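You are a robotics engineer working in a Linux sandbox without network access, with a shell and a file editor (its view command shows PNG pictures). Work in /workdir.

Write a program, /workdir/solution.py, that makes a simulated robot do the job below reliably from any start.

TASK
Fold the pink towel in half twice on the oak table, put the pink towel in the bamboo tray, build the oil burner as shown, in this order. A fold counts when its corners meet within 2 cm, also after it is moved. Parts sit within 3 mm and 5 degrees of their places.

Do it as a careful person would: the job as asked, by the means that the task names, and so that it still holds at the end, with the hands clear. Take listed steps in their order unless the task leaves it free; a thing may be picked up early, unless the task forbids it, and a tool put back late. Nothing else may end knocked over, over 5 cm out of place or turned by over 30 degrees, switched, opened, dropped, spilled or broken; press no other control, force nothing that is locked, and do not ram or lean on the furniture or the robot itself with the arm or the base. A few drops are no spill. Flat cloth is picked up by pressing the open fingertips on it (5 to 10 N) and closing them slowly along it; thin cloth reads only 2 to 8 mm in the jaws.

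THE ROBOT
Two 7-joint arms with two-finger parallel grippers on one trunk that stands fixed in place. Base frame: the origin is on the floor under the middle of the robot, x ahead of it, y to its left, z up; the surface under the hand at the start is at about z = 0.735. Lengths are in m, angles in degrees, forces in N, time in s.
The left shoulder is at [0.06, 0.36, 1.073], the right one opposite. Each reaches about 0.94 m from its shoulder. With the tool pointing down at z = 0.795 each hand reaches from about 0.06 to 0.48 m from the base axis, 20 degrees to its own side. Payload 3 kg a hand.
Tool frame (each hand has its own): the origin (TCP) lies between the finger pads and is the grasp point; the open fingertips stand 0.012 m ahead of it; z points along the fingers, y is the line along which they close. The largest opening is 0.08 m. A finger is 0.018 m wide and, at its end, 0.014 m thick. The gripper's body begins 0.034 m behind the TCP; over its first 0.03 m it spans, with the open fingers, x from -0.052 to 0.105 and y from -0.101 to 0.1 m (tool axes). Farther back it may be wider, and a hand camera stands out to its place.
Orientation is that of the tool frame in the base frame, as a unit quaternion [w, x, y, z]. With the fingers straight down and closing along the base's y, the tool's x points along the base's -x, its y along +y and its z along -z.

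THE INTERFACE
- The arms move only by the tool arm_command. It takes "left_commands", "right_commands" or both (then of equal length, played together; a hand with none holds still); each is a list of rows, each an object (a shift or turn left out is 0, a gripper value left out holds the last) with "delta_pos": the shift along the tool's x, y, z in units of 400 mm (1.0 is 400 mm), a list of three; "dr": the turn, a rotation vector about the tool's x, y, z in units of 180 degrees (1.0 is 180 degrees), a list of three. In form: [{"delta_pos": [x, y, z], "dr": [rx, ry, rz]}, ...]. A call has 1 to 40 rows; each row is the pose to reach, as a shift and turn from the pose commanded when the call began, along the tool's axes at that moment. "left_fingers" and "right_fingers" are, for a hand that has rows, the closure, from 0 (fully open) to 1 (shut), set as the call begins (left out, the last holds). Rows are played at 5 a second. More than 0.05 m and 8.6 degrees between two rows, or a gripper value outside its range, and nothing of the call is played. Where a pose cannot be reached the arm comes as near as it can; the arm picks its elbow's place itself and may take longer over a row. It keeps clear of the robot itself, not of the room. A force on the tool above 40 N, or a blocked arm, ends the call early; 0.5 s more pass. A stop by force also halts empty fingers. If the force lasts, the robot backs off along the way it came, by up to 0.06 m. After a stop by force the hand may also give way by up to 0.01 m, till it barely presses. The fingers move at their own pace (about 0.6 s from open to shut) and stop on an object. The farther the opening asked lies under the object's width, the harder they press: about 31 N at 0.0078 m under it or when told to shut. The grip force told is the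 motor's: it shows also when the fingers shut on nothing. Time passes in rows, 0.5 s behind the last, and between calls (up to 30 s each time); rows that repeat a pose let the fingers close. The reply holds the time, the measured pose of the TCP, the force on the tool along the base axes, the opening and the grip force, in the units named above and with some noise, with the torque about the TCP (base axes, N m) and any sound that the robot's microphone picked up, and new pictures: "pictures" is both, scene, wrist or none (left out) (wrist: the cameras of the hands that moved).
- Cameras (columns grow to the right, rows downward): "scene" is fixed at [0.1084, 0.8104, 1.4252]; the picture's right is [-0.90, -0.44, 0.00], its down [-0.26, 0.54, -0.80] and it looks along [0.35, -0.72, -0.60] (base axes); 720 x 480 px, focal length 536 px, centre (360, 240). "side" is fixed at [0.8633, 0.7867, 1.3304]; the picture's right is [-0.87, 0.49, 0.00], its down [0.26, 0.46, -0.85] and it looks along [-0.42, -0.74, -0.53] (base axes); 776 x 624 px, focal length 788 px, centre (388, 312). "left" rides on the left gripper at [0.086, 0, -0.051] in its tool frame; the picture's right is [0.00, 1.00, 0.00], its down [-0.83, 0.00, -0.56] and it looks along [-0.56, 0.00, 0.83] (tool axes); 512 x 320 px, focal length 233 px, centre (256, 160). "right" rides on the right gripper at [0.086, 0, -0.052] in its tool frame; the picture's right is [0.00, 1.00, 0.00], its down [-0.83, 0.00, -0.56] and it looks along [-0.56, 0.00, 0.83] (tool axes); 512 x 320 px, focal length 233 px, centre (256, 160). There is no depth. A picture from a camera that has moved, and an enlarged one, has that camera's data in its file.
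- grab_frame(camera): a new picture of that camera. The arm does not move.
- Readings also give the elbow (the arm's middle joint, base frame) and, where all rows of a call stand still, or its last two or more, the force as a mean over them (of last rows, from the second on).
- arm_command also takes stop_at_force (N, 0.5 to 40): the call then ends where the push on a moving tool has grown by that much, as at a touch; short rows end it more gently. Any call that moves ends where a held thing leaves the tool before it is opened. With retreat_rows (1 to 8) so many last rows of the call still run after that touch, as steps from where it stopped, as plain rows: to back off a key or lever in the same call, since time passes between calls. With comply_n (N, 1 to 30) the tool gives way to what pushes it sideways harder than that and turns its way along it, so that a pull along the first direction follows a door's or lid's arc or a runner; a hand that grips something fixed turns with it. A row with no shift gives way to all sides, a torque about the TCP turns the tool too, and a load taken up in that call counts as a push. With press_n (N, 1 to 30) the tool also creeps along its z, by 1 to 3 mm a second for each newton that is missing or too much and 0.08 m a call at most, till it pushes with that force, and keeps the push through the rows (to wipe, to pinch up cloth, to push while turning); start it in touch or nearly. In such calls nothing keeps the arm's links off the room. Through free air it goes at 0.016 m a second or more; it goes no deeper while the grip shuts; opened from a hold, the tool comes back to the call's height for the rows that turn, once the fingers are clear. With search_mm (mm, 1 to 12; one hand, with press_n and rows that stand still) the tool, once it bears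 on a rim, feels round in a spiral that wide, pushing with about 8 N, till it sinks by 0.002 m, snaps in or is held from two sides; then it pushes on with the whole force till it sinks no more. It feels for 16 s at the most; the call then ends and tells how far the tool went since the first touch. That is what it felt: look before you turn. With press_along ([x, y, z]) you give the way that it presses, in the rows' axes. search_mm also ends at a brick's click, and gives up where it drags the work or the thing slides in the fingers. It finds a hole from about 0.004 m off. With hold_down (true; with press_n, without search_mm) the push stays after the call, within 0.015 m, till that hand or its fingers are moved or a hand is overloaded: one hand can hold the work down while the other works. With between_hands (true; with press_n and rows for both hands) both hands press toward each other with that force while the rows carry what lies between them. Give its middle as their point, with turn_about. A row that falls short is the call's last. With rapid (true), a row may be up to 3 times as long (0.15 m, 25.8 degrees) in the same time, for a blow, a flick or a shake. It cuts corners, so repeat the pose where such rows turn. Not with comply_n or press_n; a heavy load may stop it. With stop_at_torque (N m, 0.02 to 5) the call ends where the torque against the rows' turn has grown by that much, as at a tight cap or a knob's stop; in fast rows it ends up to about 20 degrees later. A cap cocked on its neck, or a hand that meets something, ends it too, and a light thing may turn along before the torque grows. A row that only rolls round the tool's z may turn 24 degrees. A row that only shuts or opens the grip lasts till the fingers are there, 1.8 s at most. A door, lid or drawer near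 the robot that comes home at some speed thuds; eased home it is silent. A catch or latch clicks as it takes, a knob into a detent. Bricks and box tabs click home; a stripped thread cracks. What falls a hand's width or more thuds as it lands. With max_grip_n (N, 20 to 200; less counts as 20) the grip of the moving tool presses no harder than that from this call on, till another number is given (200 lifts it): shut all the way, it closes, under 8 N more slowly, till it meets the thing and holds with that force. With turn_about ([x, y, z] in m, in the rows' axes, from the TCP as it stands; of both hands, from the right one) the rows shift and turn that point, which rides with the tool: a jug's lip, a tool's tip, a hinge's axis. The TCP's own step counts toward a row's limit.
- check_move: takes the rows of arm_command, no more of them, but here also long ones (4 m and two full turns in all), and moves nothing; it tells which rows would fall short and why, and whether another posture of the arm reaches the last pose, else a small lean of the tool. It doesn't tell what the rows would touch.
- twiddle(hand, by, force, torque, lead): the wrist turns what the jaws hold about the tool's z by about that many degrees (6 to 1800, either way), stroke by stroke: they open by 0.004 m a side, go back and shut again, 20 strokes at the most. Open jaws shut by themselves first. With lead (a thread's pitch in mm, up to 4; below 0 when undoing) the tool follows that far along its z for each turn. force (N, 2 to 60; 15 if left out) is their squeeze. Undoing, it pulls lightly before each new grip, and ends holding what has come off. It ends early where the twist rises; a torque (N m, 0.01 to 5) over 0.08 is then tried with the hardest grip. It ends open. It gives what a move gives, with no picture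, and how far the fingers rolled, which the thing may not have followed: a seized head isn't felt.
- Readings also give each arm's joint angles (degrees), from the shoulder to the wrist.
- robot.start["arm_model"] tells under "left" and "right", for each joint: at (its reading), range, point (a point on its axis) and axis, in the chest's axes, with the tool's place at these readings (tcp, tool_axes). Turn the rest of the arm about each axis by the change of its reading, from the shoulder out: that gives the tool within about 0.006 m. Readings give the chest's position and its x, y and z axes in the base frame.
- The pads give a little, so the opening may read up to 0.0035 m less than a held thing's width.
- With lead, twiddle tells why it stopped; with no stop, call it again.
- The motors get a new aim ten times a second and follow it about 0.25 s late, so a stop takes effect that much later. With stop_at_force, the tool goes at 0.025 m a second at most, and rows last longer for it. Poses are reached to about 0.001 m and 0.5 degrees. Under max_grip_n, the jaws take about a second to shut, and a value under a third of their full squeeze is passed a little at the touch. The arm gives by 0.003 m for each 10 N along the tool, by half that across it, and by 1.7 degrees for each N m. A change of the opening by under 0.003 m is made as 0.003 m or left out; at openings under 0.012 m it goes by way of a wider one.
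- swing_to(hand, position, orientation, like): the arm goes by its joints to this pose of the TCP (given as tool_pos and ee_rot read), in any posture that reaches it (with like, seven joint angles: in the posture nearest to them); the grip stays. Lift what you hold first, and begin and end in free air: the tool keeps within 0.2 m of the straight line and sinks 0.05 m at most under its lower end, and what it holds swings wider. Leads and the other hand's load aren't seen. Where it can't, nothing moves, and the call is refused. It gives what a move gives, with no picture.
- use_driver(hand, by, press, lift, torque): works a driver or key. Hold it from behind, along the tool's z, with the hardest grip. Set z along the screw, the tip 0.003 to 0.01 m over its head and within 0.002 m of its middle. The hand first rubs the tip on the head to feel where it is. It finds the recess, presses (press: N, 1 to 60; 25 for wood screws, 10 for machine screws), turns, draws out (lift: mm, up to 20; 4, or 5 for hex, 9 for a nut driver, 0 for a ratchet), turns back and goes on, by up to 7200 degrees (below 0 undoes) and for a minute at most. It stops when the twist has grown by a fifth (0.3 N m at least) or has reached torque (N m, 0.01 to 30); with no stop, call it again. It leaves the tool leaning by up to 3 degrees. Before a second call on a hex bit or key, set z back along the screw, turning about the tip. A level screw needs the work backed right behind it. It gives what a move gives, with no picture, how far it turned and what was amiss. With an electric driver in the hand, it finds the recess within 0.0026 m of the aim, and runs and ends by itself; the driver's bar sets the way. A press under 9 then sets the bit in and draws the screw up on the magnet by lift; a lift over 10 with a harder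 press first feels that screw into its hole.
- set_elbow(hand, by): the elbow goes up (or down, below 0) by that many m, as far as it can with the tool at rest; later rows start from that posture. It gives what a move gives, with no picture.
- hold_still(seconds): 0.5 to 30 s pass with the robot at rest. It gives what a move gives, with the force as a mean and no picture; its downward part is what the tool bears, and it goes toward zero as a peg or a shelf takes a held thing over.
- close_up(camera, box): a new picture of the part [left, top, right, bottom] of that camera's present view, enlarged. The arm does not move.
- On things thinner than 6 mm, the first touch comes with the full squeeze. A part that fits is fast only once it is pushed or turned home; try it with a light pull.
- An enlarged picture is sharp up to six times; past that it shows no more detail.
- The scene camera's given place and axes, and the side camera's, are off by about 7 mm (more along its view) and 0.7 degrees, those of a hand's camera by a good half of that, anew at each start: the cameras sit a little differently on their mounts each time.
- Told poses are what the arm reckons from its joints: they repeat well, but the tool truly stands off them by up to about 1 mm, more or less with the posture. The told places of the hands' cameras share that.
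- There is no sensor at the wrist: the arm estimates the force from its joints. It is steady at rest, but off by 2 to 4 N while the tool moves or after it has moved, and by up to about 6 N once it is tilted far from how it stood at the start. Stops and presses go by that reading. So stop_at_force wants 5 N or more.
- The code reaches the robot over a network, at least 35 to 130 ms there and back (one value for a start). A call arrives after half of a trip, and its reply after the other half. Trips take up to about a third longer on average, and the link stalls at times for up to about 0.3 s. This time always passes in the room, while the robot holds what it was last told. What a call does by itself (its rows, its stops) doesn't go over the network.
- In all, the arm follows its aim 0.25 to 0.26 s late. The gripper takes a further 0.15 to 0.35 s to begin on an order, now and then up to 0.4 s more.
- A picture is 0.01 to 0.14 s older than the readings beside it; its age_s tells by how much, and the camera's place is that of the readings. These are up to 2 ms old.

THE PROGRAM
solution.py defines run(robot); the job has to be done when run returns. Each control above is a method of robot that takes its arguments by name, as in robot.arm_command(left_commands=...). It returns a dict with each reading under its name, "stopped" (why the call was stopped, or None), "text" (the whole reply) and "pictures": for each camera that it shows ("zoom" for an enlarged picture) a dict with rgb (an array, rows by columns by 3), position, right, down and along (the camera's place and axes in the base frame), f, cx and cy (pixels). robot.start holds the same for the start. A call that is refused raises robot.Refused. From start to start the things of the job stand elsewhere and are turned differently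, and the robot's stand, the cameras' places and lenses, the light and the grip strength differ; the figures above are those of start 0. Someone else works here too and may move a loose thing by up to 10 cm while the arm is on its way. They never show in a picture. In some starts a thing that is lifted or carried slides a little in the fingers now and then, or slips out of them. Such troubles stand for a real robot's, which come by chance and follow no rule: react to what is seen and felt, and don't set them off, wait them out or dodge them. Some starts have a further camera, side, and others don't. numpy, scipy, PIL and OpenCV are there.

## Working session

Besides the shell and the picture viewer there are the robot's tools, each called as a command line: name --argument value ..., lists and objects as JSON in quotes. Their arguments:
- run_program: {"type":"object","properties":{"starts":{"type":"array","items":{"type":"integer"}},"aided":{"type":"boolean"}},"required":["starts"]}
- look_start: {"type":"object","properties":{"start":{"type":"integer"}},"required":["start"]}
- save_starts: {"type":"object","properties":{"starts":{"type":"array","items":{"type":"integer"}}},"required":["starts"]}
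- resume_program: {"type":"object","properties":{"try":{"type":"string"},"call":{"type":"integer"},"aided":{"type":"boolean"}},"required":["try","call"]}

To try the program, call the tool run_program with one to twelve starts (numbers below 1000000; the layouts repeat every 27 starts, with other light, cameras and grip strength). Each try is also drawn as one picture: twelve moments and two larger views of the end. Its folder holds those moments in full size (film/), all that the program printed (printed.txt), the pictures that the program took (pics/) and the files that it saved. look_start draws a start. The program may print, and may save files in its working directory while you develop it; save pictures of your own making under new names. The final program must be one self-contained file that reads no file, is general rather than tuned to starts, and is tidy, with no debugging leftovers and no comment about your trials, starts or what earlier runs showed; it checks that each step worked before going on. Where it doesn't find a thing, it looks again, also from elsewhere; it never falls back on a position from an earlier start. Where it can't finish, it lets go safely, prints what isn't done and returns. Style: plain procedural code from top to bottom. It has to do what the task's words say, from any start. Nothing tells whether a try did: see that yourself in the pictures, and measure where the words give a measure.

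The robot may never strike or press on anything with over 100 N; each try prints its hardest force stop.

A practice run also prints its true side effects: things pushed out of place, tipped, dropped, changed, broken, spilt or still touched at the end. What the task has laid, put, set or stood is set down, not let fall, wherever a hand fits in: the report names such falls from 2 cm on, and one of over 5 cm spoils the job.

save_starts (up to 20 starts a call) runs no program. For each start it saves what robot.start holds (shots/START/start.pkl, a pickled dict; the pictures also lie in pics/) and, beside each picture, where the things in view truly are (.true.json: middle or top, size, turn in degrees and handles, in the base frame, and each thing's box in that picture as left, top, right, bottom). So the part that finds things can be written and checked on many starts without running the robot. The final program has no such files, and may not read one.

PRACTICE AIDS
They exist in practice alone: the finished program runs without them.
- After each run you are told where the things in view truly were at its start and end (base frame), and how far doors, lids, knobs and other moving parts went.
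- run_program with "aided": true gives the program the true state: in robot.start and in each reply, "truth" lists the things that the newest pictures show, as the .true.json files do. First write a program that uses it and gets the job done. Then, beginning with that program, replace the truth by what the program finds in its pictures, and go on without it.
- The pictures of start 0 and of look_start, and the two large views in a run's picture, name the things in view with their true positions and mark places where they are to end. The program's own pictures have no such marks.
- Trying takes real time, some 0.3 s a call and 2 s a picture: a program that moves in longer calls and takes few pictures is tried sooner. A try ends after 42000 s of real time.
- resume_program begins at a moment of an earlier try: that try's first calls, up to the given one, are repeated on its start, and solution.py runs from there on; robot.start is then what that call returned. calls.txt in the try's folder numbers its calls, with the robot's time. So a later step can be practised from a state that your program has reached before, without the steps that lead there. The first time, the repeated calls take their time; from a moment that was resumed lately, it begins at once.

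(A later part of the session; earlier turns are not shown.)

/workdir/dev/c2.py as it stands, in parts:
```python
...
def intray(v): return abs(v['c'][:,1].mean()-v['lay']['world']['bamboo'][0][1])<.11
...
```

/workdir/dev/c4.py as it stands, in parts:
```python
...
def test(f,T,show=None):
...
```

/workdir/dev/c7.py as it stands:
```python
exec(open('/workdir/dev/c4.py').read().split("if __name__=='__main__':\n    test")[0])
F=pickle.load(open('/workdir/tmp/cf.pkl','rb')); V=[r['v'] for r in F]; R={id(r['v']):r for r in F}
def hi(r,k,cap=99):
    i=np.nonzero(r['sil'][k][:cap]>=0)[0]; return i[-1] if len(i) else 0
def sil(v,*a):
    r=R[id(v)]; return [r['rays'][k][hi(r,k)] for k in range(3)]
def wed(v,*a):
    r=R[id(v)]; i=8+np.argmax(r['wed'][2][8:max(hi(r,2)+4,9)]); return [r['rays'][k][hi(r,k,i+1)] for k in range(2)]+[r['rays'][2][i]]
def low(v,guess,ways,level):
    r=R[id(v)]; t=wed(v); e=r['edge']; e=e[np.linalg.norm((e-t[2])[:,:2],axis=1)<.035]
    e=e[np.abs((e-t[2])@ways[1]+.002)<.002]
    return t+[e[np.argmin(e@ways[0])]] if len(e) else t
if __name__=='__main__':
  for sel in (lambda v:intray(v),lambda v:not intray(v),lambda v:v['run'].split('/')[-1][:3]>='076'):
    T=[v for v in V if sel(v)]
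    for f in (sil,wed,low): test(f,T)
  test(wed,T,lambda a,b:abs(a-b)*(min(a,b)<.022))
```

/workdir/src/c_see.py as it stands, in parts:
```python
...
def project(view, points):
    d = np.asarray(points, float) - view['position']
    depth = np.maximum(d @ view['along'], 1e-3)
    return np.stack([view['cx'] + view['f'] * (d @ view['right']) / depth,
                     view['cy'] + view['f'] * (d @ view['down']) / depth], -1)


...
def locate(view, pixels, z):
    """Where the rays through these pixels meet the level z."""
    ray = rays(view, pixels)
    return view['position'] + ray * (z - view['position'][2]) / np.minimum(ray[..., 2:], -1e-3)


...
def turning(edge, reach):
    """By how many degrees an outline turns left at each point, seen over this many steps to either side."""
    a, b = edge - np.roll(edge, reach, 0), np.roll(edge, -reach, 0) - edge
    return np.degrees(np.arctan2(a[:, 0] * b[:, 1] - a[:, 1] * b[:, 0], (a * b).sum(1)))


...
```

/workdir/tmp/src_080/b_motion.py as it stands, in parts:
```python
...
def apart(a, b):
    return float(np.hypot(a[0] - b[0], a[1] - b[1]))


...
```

View /workdir/tmp/a.png

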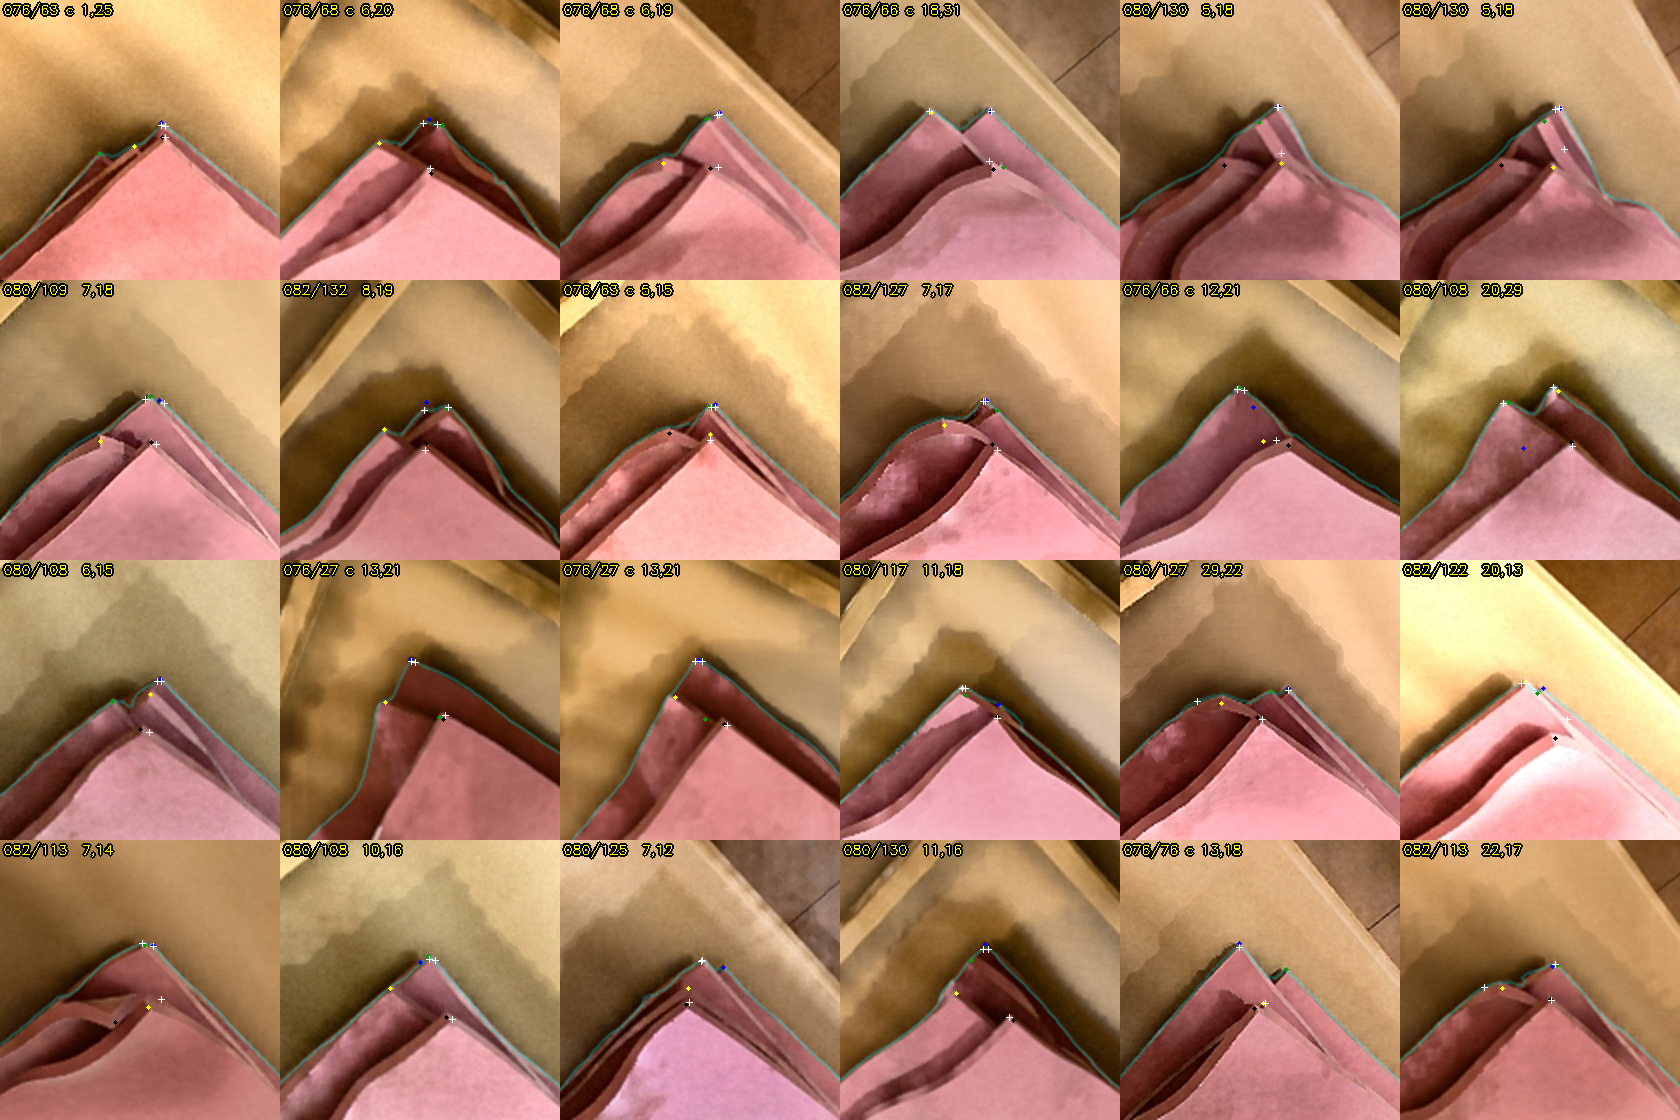

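```bash
cd /workdir; cat > dev/c8.py <<'E'
exec(open('/workdir/dev/c7.py').read().split("if __name__=='__main__':\n  for sel")[0])
def lifted(p,view,other,oedge,level,top):
    cont=project(other,oedge).astype(np.float32)
    ray=[locate(view,project(view,p),z) for z in np.arange(top,level+.0025,-.001)]
    return next((q for q in ray if cv2.pointPolygonTest(cont,tuple(project(other,q)),False)>=0),ray[-1])
def make(reach=3,ang=45,over=(1,),far=.03,mix=.4,lowp=False,topw=True):
    def f(v,guess,ways,level):
        r=R[id(v)]; ov=v['pk']; top=(wed if topw else sil)(v)[2]; e=r['edge']; oe=r['oe']
        near=lambda e:e[np.linalg.norm((e-guess)[:,:2],axis=1)<.04]
        m=near(e); t=[m[np.argmin(m@(a+.4*b))] for a,b in(ways,ways[::-1])]
        tu=turning(e,reach); t+=[p for p in e[(tu>ang)&(tu==ndimage.maximum_filter1d(tu,5,mode='wrap'))] if apart(p,t[0])<far]
        out=[lifted(p,v,ov,oe,level,max(top[2],level+.02)) for p in t]+[top]
        m=near(oe)
        for k in over: out.append(lifted(m[np.argmin(m@(ways[k]+mix*ways[1-k]))],ov,v,e,level,max(top[2],level+.02)))
        if lowp: out+=low(v,guess,ways,level)[3:]
        return out
    f.__name__=str((reach,ang,over,far,mix,lowp,topw)); return f
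if __name__=='__main__':
  for sel in (lambda v:intray(v),lambda v:v['run'].split('/')[-1][:3]>='076'):
    T=[v for v in V if sel(v)]
    for f in (make(3,999),make(3,45),make(3,35),make(2,55),make(4,35),make(3,45,(0,1)),make(3,45,far=.045),make(3,45,mix=.6),make(3,45,mix=.25),make(3,45,lowp=True),make(3,45,topw=False)): test(f,T)
  test(make(),[v for v in V if intray(v)],lambda a,b:abs(a-b)*(min(a,b)<.021))
E
time python3 dev/c8.py
```

```text
075/39 corner attempt to get argmin of an empty sequence
(3, 999, (1,), 0.03, 0.4, False, True) 104 med -0.2 mad 2.2 n>+5 3 n<-4 28 good 56 16:28/13 17:33/14 18:38/15 19:47/17 20:52/20 21:55/24 22:55/25
075/39 corner attempt to get argmin of an empty sequence
(3, 45, (1,), 0.03, 0.4, False, True) 104 med 0.1 mad 2.2 n>+5 8 n<-4 25 good 56 16:27/12 17:32/13 18:36/14 19:45/16 20:50/18 21:53/22 22:53/23
075/39 corner attempt to get argmin of an empty sequence
(3, 35, (1,), 0.03, 0.4, False, True) 104 med 0.3 mad 2.2 n>+5 8 n<-4 24 good 56 16:26/11 17:31/12 18:35/13 19:44/15 20:48/17 21:52/21 22:52/22
075/39 corner attempt to get argmin of an empty sequence
(2, 55, (1,), 0.03, 0.4, False, True) 104 med 0.1 mad 2.3 n>+5 7 n<-4 27 good 56 16:26/13 17:32/14 18:36/15 19:44/16 20:50/18 21:53/22 22:53/23
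075/39 corner attempt to get argmin of an empty sequence
(4, 35, (1,), 0.03, 0.4, False, True) 104 med 0.4 mad 2.1 n>+5 8 n<-4 24 good 56 16:25/11 17:30/12 18:35/13 19:43/14 20:45/17 21:51/20 22:52/21
075/39 corner attempt to get argmin of an empty sequence
(3, 45, (0, 1), 0.03, 0.4, False, True) 104 med 0.6 mad 2.1 n>+5 9 n<-4 22 good 56 16:22/10 17:27/10 18:33/11 19:39/12 20:45/16 21:51/21 22:53/22
075/39 corner attempt to get argmin of an empty sequence
(3, 45, (1,), 0.045, 0.4, False, True) 104 med 0.3 mad 2.4 n>+5 16 n<-4 24 good 56 16:25/7 17:29/8 18:33/9 19:40/11 20:44/13 21:47/16 22:47/17
075/39 corner attempt to get argmin of an empty sequence
(3, 45, (1,), 0.03, 0.6, False, True) 104 med -0.5 mad 2.4 n>+5 8 n<-4 25 good 56 16:27/12 17:32/13 18:37/16 19:47/19 20:51/20 21:53/24 22:54/26
075/39 corner attempt to get argmin of an empty sequence
(3, 45, (1,), 0.03, 0.25, False, True) 104 med 0.3 mad 2.1 n>+5 8 n<-4 23 good 56 16:23/8 17:28/10 18:34/12 19:42/14 20:49/17 21:52/21 22:52/22
075/39 corner attempt to get argmin of an empty sequence
(3, 45, (1,), 0.03, 0.4, True, True) 104 med 0.1 mad 2.2 n>+5 8 n<-4 25 good 56 16:27/12 17:32/13 18:36/14 19:44/16 20:50/18 21:53/22 22:53/23
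075/39 corner attempt to get argmin of an empty sequence
(3, 45, (1,), 0.03, 0.4, False, False) 104 med -0.2 mad 2.5 n>+5 7 n<-4 25 good 56 16:27/11 17:32/11 18:35/13 19:42/14 20:48/18 21:53/21 22:53/23
(3, 999, (1,), 0.03, 0.4, False, True) 100 med -0.2 mad 1.7 n>+5 3 n<-4 14 good 72 16:36/4 17:42/5 18:45/7 19:57/9 20:62/12 21:65/14 22:68/15
(3, 45, (1,), 0.03, 0.4, False, True) 100 med 0.2 mad 1.6 n>+5 5 n<-4 11 good 72 16:34/3 17:40/4 18:43/6 19:56/8 20:61/10 21:63/12 22:66/13
(3, 35, (1,), 0.03, 0.4, False, True) 100 med 0.4 mad 1.6 n>+5 6 n<-4 10 good 72 16:32/2 17:37/3 18:40/5 19:54/7 20:59/9 21:62/11 22:65/12
(2, 55, (1,), 0.03, 0.4, False, True) 100 med 0.2 mad 1.5 n>+5 5 n<-4 11 good 72 16:33/3 17:40/4 18:43/6 19:55/8 20:61/10 21:64/12 22:67/13
(4, 35, (1,), 0.03, 0.4, False, True) 100 med 0.5 mad 1.6 n>+5 8 n<-4 10 good 72 16:30/2 17:36/3 18:40/5 19:53/7 20:57/9 21:61/11 22:64/12
(3, 45, (0, 1), 0.03, 0.4, False, True) 100 med 0.5 mad 1.7 n>+5 8 n<-4 8 good 72 16:29/2 17:34/2 18:39/4 19:50/4 20:58/7 21:63/10 22:64/11
(3, 45, (1,), 0.045, 0.4, False, True) 100 med 0.3 mad 1.8 n>+5 10 n<-4 11 good 72 16:33/3 17:39/4 18:42/6 19:53/8 20:58/10 21:60/12 22:63/13
(3, 45, (1,), 0.03, 0.6, False, True) 100 med -0.5 mad 1.8 n>+5 5 n<-4 18 good 72 16:40/3 17:47/4 18:49/6 19:59/9 20:64/10 21:66/12 22:69/13
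(3, 45, (1,), 0.03, 0.25, False, True) 100 med 0.5 mad 1.6 n>+5 8 n<-4 10 good 72 16:28/3 17:33/4 18:38/6 19:52/8 20:57/10 21:61/12 22:64/13
(3, 45, (1,), 0.03, 0.4, True, True) 100 med 0.4 mad 1.6 n>+5 6 n<-4 11 good 72 16:32/3 17:39/4 18:42/6 19:53/8 20:60/10 21:62/11 22:65/13
(3, 45, (1,), 0.03, 0.4, False, False) 100 med 0.1 mad 2.1 n>+5 5 n<-4 15 good 72 16:33/4 17:40/4 18:44/8 19:53/9 20:61/14 21:64/14 22:66/15
075/39 corner attempt to get argmin of an empty sequence
(3, 45, (1,), 0.03, 0.4, False, True) 104 med 0.1 mad 2.2 n>+5 8 n<-4 25 good 56 16:27/12 17:32/13 18:36/14 19:45/16 20:50/18 21:53/22 22:53/23
real	0m7.148s
user	0m7.047s
sys	0m0.324s
```

View /workdir/tmp/a.png

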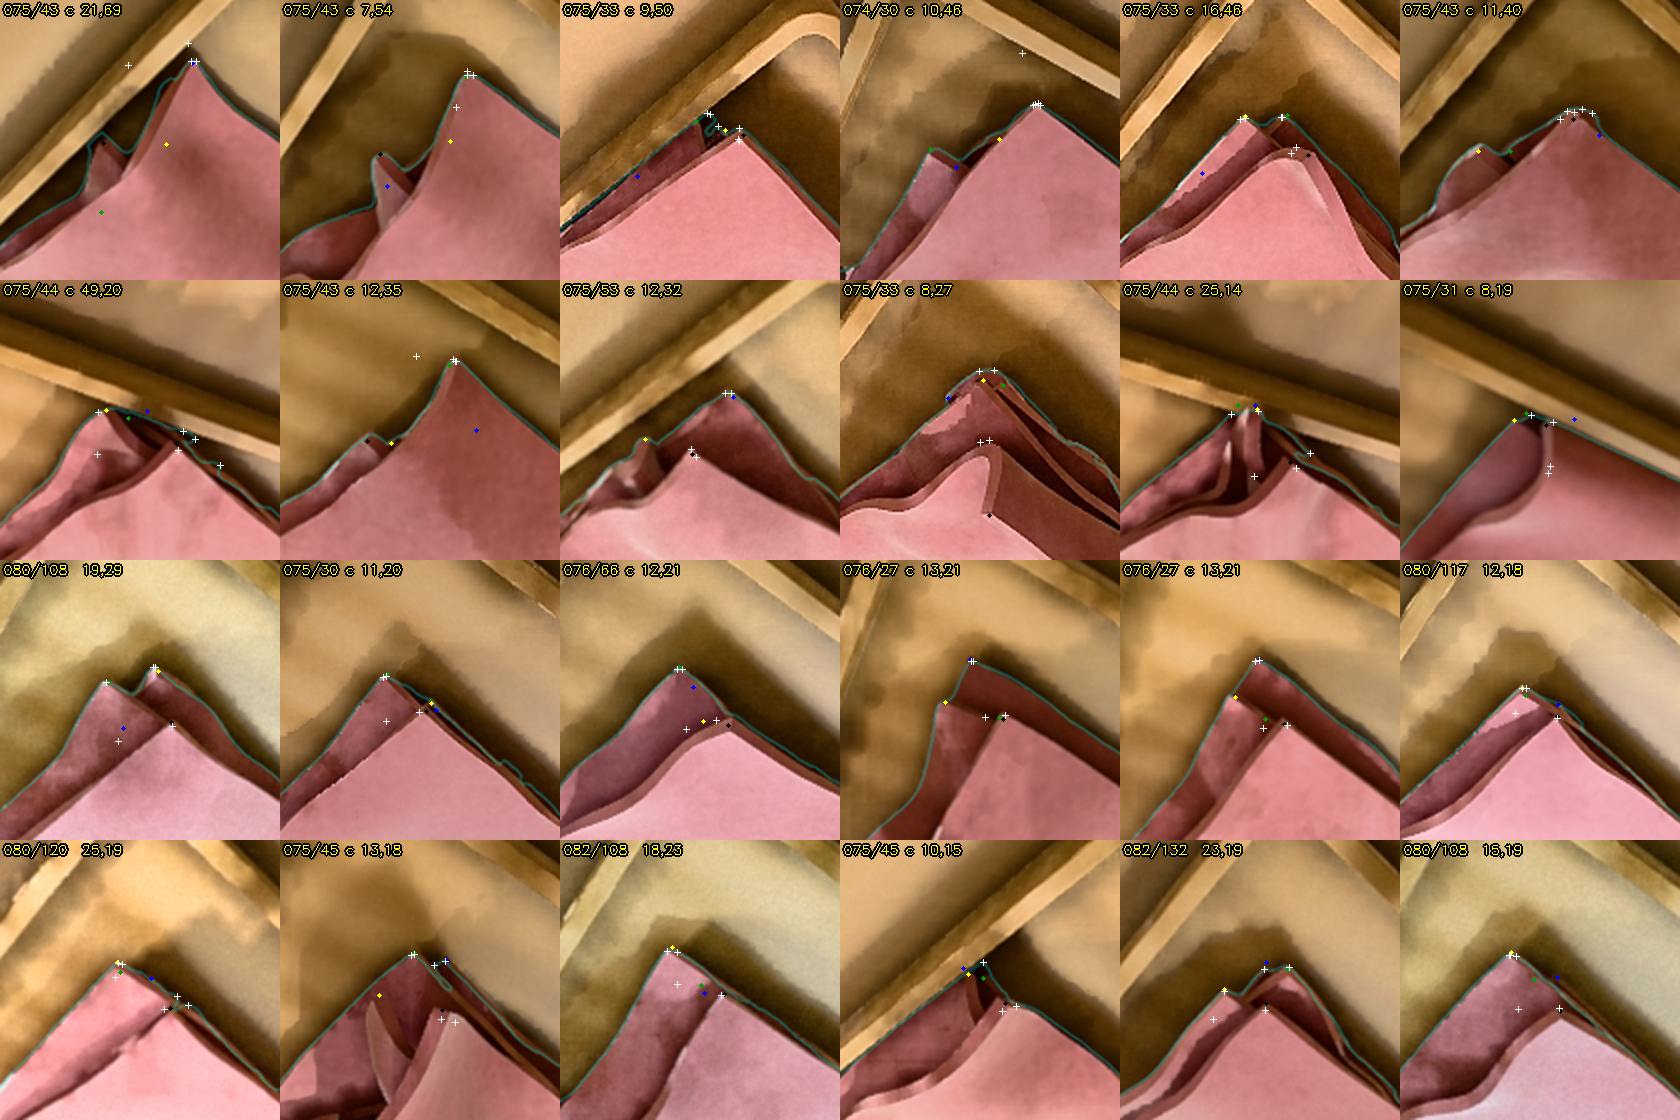

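```bash
cd /workdir; cat > dev/c9.py <<'E'
exec(open('/workdir/dev/c7.py').read().split("if __name__=='__main__':\n  for sel")[0])
def lifted(p,view,other,oedge,level,top,ways):
    cont=project(other,oedge).astype(np.float32)
    ray=sorted((locate(view,project(view,p),z) for z in np.arange(top,level+.0025,-.001)),key=lambda q:q@sum(ways))
    return next((q for q in ray if cv2.pointPolygonTest(cont,tuple(project(other,q)),False)>=0),ray[-1])
def make(reach=3,ang=40,over=(1,),far=.06,right=0,mix=.4,cap=None,lowp=False):
    def f(v,guess,ways,level):
        r=R[id(v)]; ov=v['pk']; top=wed(v)[2]; e=r['edge']; oe=r['oe']
        near=lambda e:e[np.linalg.norm((e-guess)[:,:2],axis=1)<.045]
        m=near(e); t=[m[np.argmin(m@(a+.4*b))] for a,b in(ways,ways[::-1])]
        tu=turning(e,reach); t+=[p for p in e[(tu>ang)&(tu==ndimage.maximum_filter1d(tu,5,mode='wrap'))] if apart(p,t[0])<(far if (p-t[0])@(ways[0]-ways[1])>0 else right)]
        out=[lifted(p,v,ov,oe,level,level+cap if cap else max(top[2],level+.02),ways) for p in t]+[top]
        m=near(oe)
        for k in over: out.append(lifted(m[np.argmin(m@(ways[k]+mix*ways[1-k]))],ov,v,e,level,max(top[2],level+.02),ways))
        if lowp: out+=low(v,guess,ways,level)[3:]
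        return out
    f.__name__=str((reach,ang,over,far,right,mix,cap,lowp)); return f
if __name__=='__main__':
  for sel in (lambda v:intray(v),lambda v:v['run'].split('/')[-1][:3]>='076'):
    T=[v for v in V if sel(v)]
    for f in (make(),make(ang=30),make(over=(0,1)),make(right=.02),make(mix=.25),make(cap=.008),make(cap=.014),make(lowp=True),make(ang=30,over=(0,1),lowp=True),make(ang=30,over=(0,1),cap=.008)): test(f,T)
  test(make(ang=30,over=(0,1)),[v for v in V if intray(v)],lambda a,b:abs(a-b)*(min(a,b)<.021))
E
time python3 dev/c9.py
```

```text
(3, 40, (1,), 0.06, 0, 0.4, None, False) 105 med 0.8 mad 2.0 n>+5 6 n<-4 23 good 56 16:22/6 17:27/6 18:33/8 19:37/9 20:46/11 21:52/13 22:54/16
(3, 30, (1,), 0.06, 0, 0.4, None, False) 105 med 0.8 mad 2.0 n>+5 8 n<-4 23 good 56 16:21/6 17:26/6 18:32/8 19:36/9 20:45/11 21:51/13 22:52/16
(3, 40, (0, 1), 0.06, 0, 0.4, None, False) 105 med 1.5 mad 1.9 n>+5 7 n<-4 21 good 56 16:21/5 17:24/5 18:30/5 19:34/6 20:44/11 21:50/12 22:53/16
(3, 40, (1,), 0.06, 0.02, 0.4, None, False) 105 med 0.8 mad 1.9 n>+5 7 n<-4 23 good 56 16:21/6 17:27/6 18:33/8 19:37/9 20:46/11 21:52/13 22:54/16
(3, 40, (1,), 0.06, 0, 0.25, None, False) 105 med 1.3 mad 1.9 n>+5 6 n<-4 20 good 56 16:18/4 17:23/5 18:30/7 19:34/8 20:43/10 21:51/13 22:53/16
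(3, 40, (1,), 0.06, 0, 0.4, 0.008, False) 105 med 0.9 mad 1.9 n>+5 7 n<-4 20 good 56 16:22/5 17:28/5 18:32/7 19:37/9 20:46/11 21:52/13 22:54/15
(3, 40, (1,), 0.06, 0, 0.4, 0.014, False) 105 med 0.8 mad 1.9 n>+5 7 n<-4 21 good 56 16:22/5 17:28/6 18:33/8 19:38/9 20:47/11 21:52/13 22:54/16
(3, 40, (1,), 0.06, 0, 0.4, None, True) 105 med 0.9 mad 2.1 n>+5 6 n<-4 23 good 56 16:22/5 17:27/5 18:33/8 19:36/9 20:46/11 21:52/13 22:54/16
(3, 30, (0, 1), 0.06, 0, 0.4, None, True) 105 med 1.5 mad 1.9 n>+5 9 n<-4 21 good 56 16:20/5 17:23/5 18:29/5 19:33/6 20:40/11 21:49/12 22:51/16
(3, 30, (0, 1), 0.06, 0, 0.4, 0.008, False) 105 med 1.5 mad 2.0 n>+5 11 n<-4 18 good 56 16:21/4 17:24/4 18:28/4 19:34/5 20:43/9 21:48/11 22:51/15
(3, 40, (1,), 0.06, 0, 0.4, None, False) 100 med 0.9 mad 1.6 n>+5 4 n<-4 10 good 72 16:28/2 17:34/2 18:39/4 19:50/7 20:58/7 21:64/10 22:67/13
(3, 30, (1,), 0.06, 0, 0.4, None, False) 100 med 1.0 mad 1.6 n>+5 7 n<-4 10 good 72 16:25/2 17:31/2 18:36/4 19:47/7 20:55/7 21:61/10 22:64/13
(3, 40, (0, 1), 0.06, 0, 0.4, None, False) 100 med 1.2 mad 1.7 n>+5 6 n<-4 9 good 72 16:27/2 17:30/2 18:36/2 19:48/4 20:57/7 21:64/9 22:66/13
(3, 40, (1,), 0.06, 0.02, 0.4, None, False) 100 med 1.0 mad 1.5 n>+5 4 n<-4 9 good 72 16:26/2 17:33/2 18:38/4 19:49/7 20:58/7 21:64/10 22:66/13
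(3, 40, (1,), 0.06, 0, 0.25, None, False) 100 med 1.3 mad 1.7 n>+5 8 n<-4 9 good 72 16:24/1 17:30/2 18:32/3 19:42/6 20:53/6 21:61/10 22:65/13
(3, 40, (1,), 0.06, 0, 0.4, 0.008, False) 100 med 1.0 mad 1.6 n>+5 5 n<-4 10 good 72 16:27/2 17:33/2 18:38/5 19:50/6 20:58/7 21:64/10 22:66/12
(3, 40, (1,), 0.06, 0, 0.4, 0.014, False) 100 med 0.9 mad 1.6 n>+5 4 n<-4 10 good 72 16:28/2 17:34/2 18:39/4 19:50/7 20:58/7 21:64/10 22:67/13
(3, 40, (1,), 0.06, 0, 0.4, None, True) 100 med 1.2 mad 1.5 n>+5 5 n<-4 10 good 72 16:27/2 17:33/2 18:38/4 19:47/7 20:57/7 21:62/9 22:66/13
(3, 30, (0, 1), 0.06, 0, 0.4, None, True) 100 med 1.4 mad 1.8 n>+5 10 n<-4 9 good 72 16:23/2 17:26/2 18:32/2 19:43/4 20:51/7 21:59/8 22:62/13
(3, 30, (0, 1), 0.06, 0, 0.4, 0.008, False) 100 med 1.2 mad 1.9 n>+5 10 n<-4 9 good 72 16:24/2 17:27/2 18:32/2 19:45/3 20:53/7 21:60/9 22:63/12
(3, 30, (0, 1), 0.06, 0, 0.4, None, False) 105 med 1.5 mad 1.9 n>+5 9 n<-4 21 good 56 16:20/5 17:23/5 18:29/5 19:33/6 20:41/11 21:49/12 22:51/16
real	0m6.904s
user	0m6.783s
sys	0m0.328s
```

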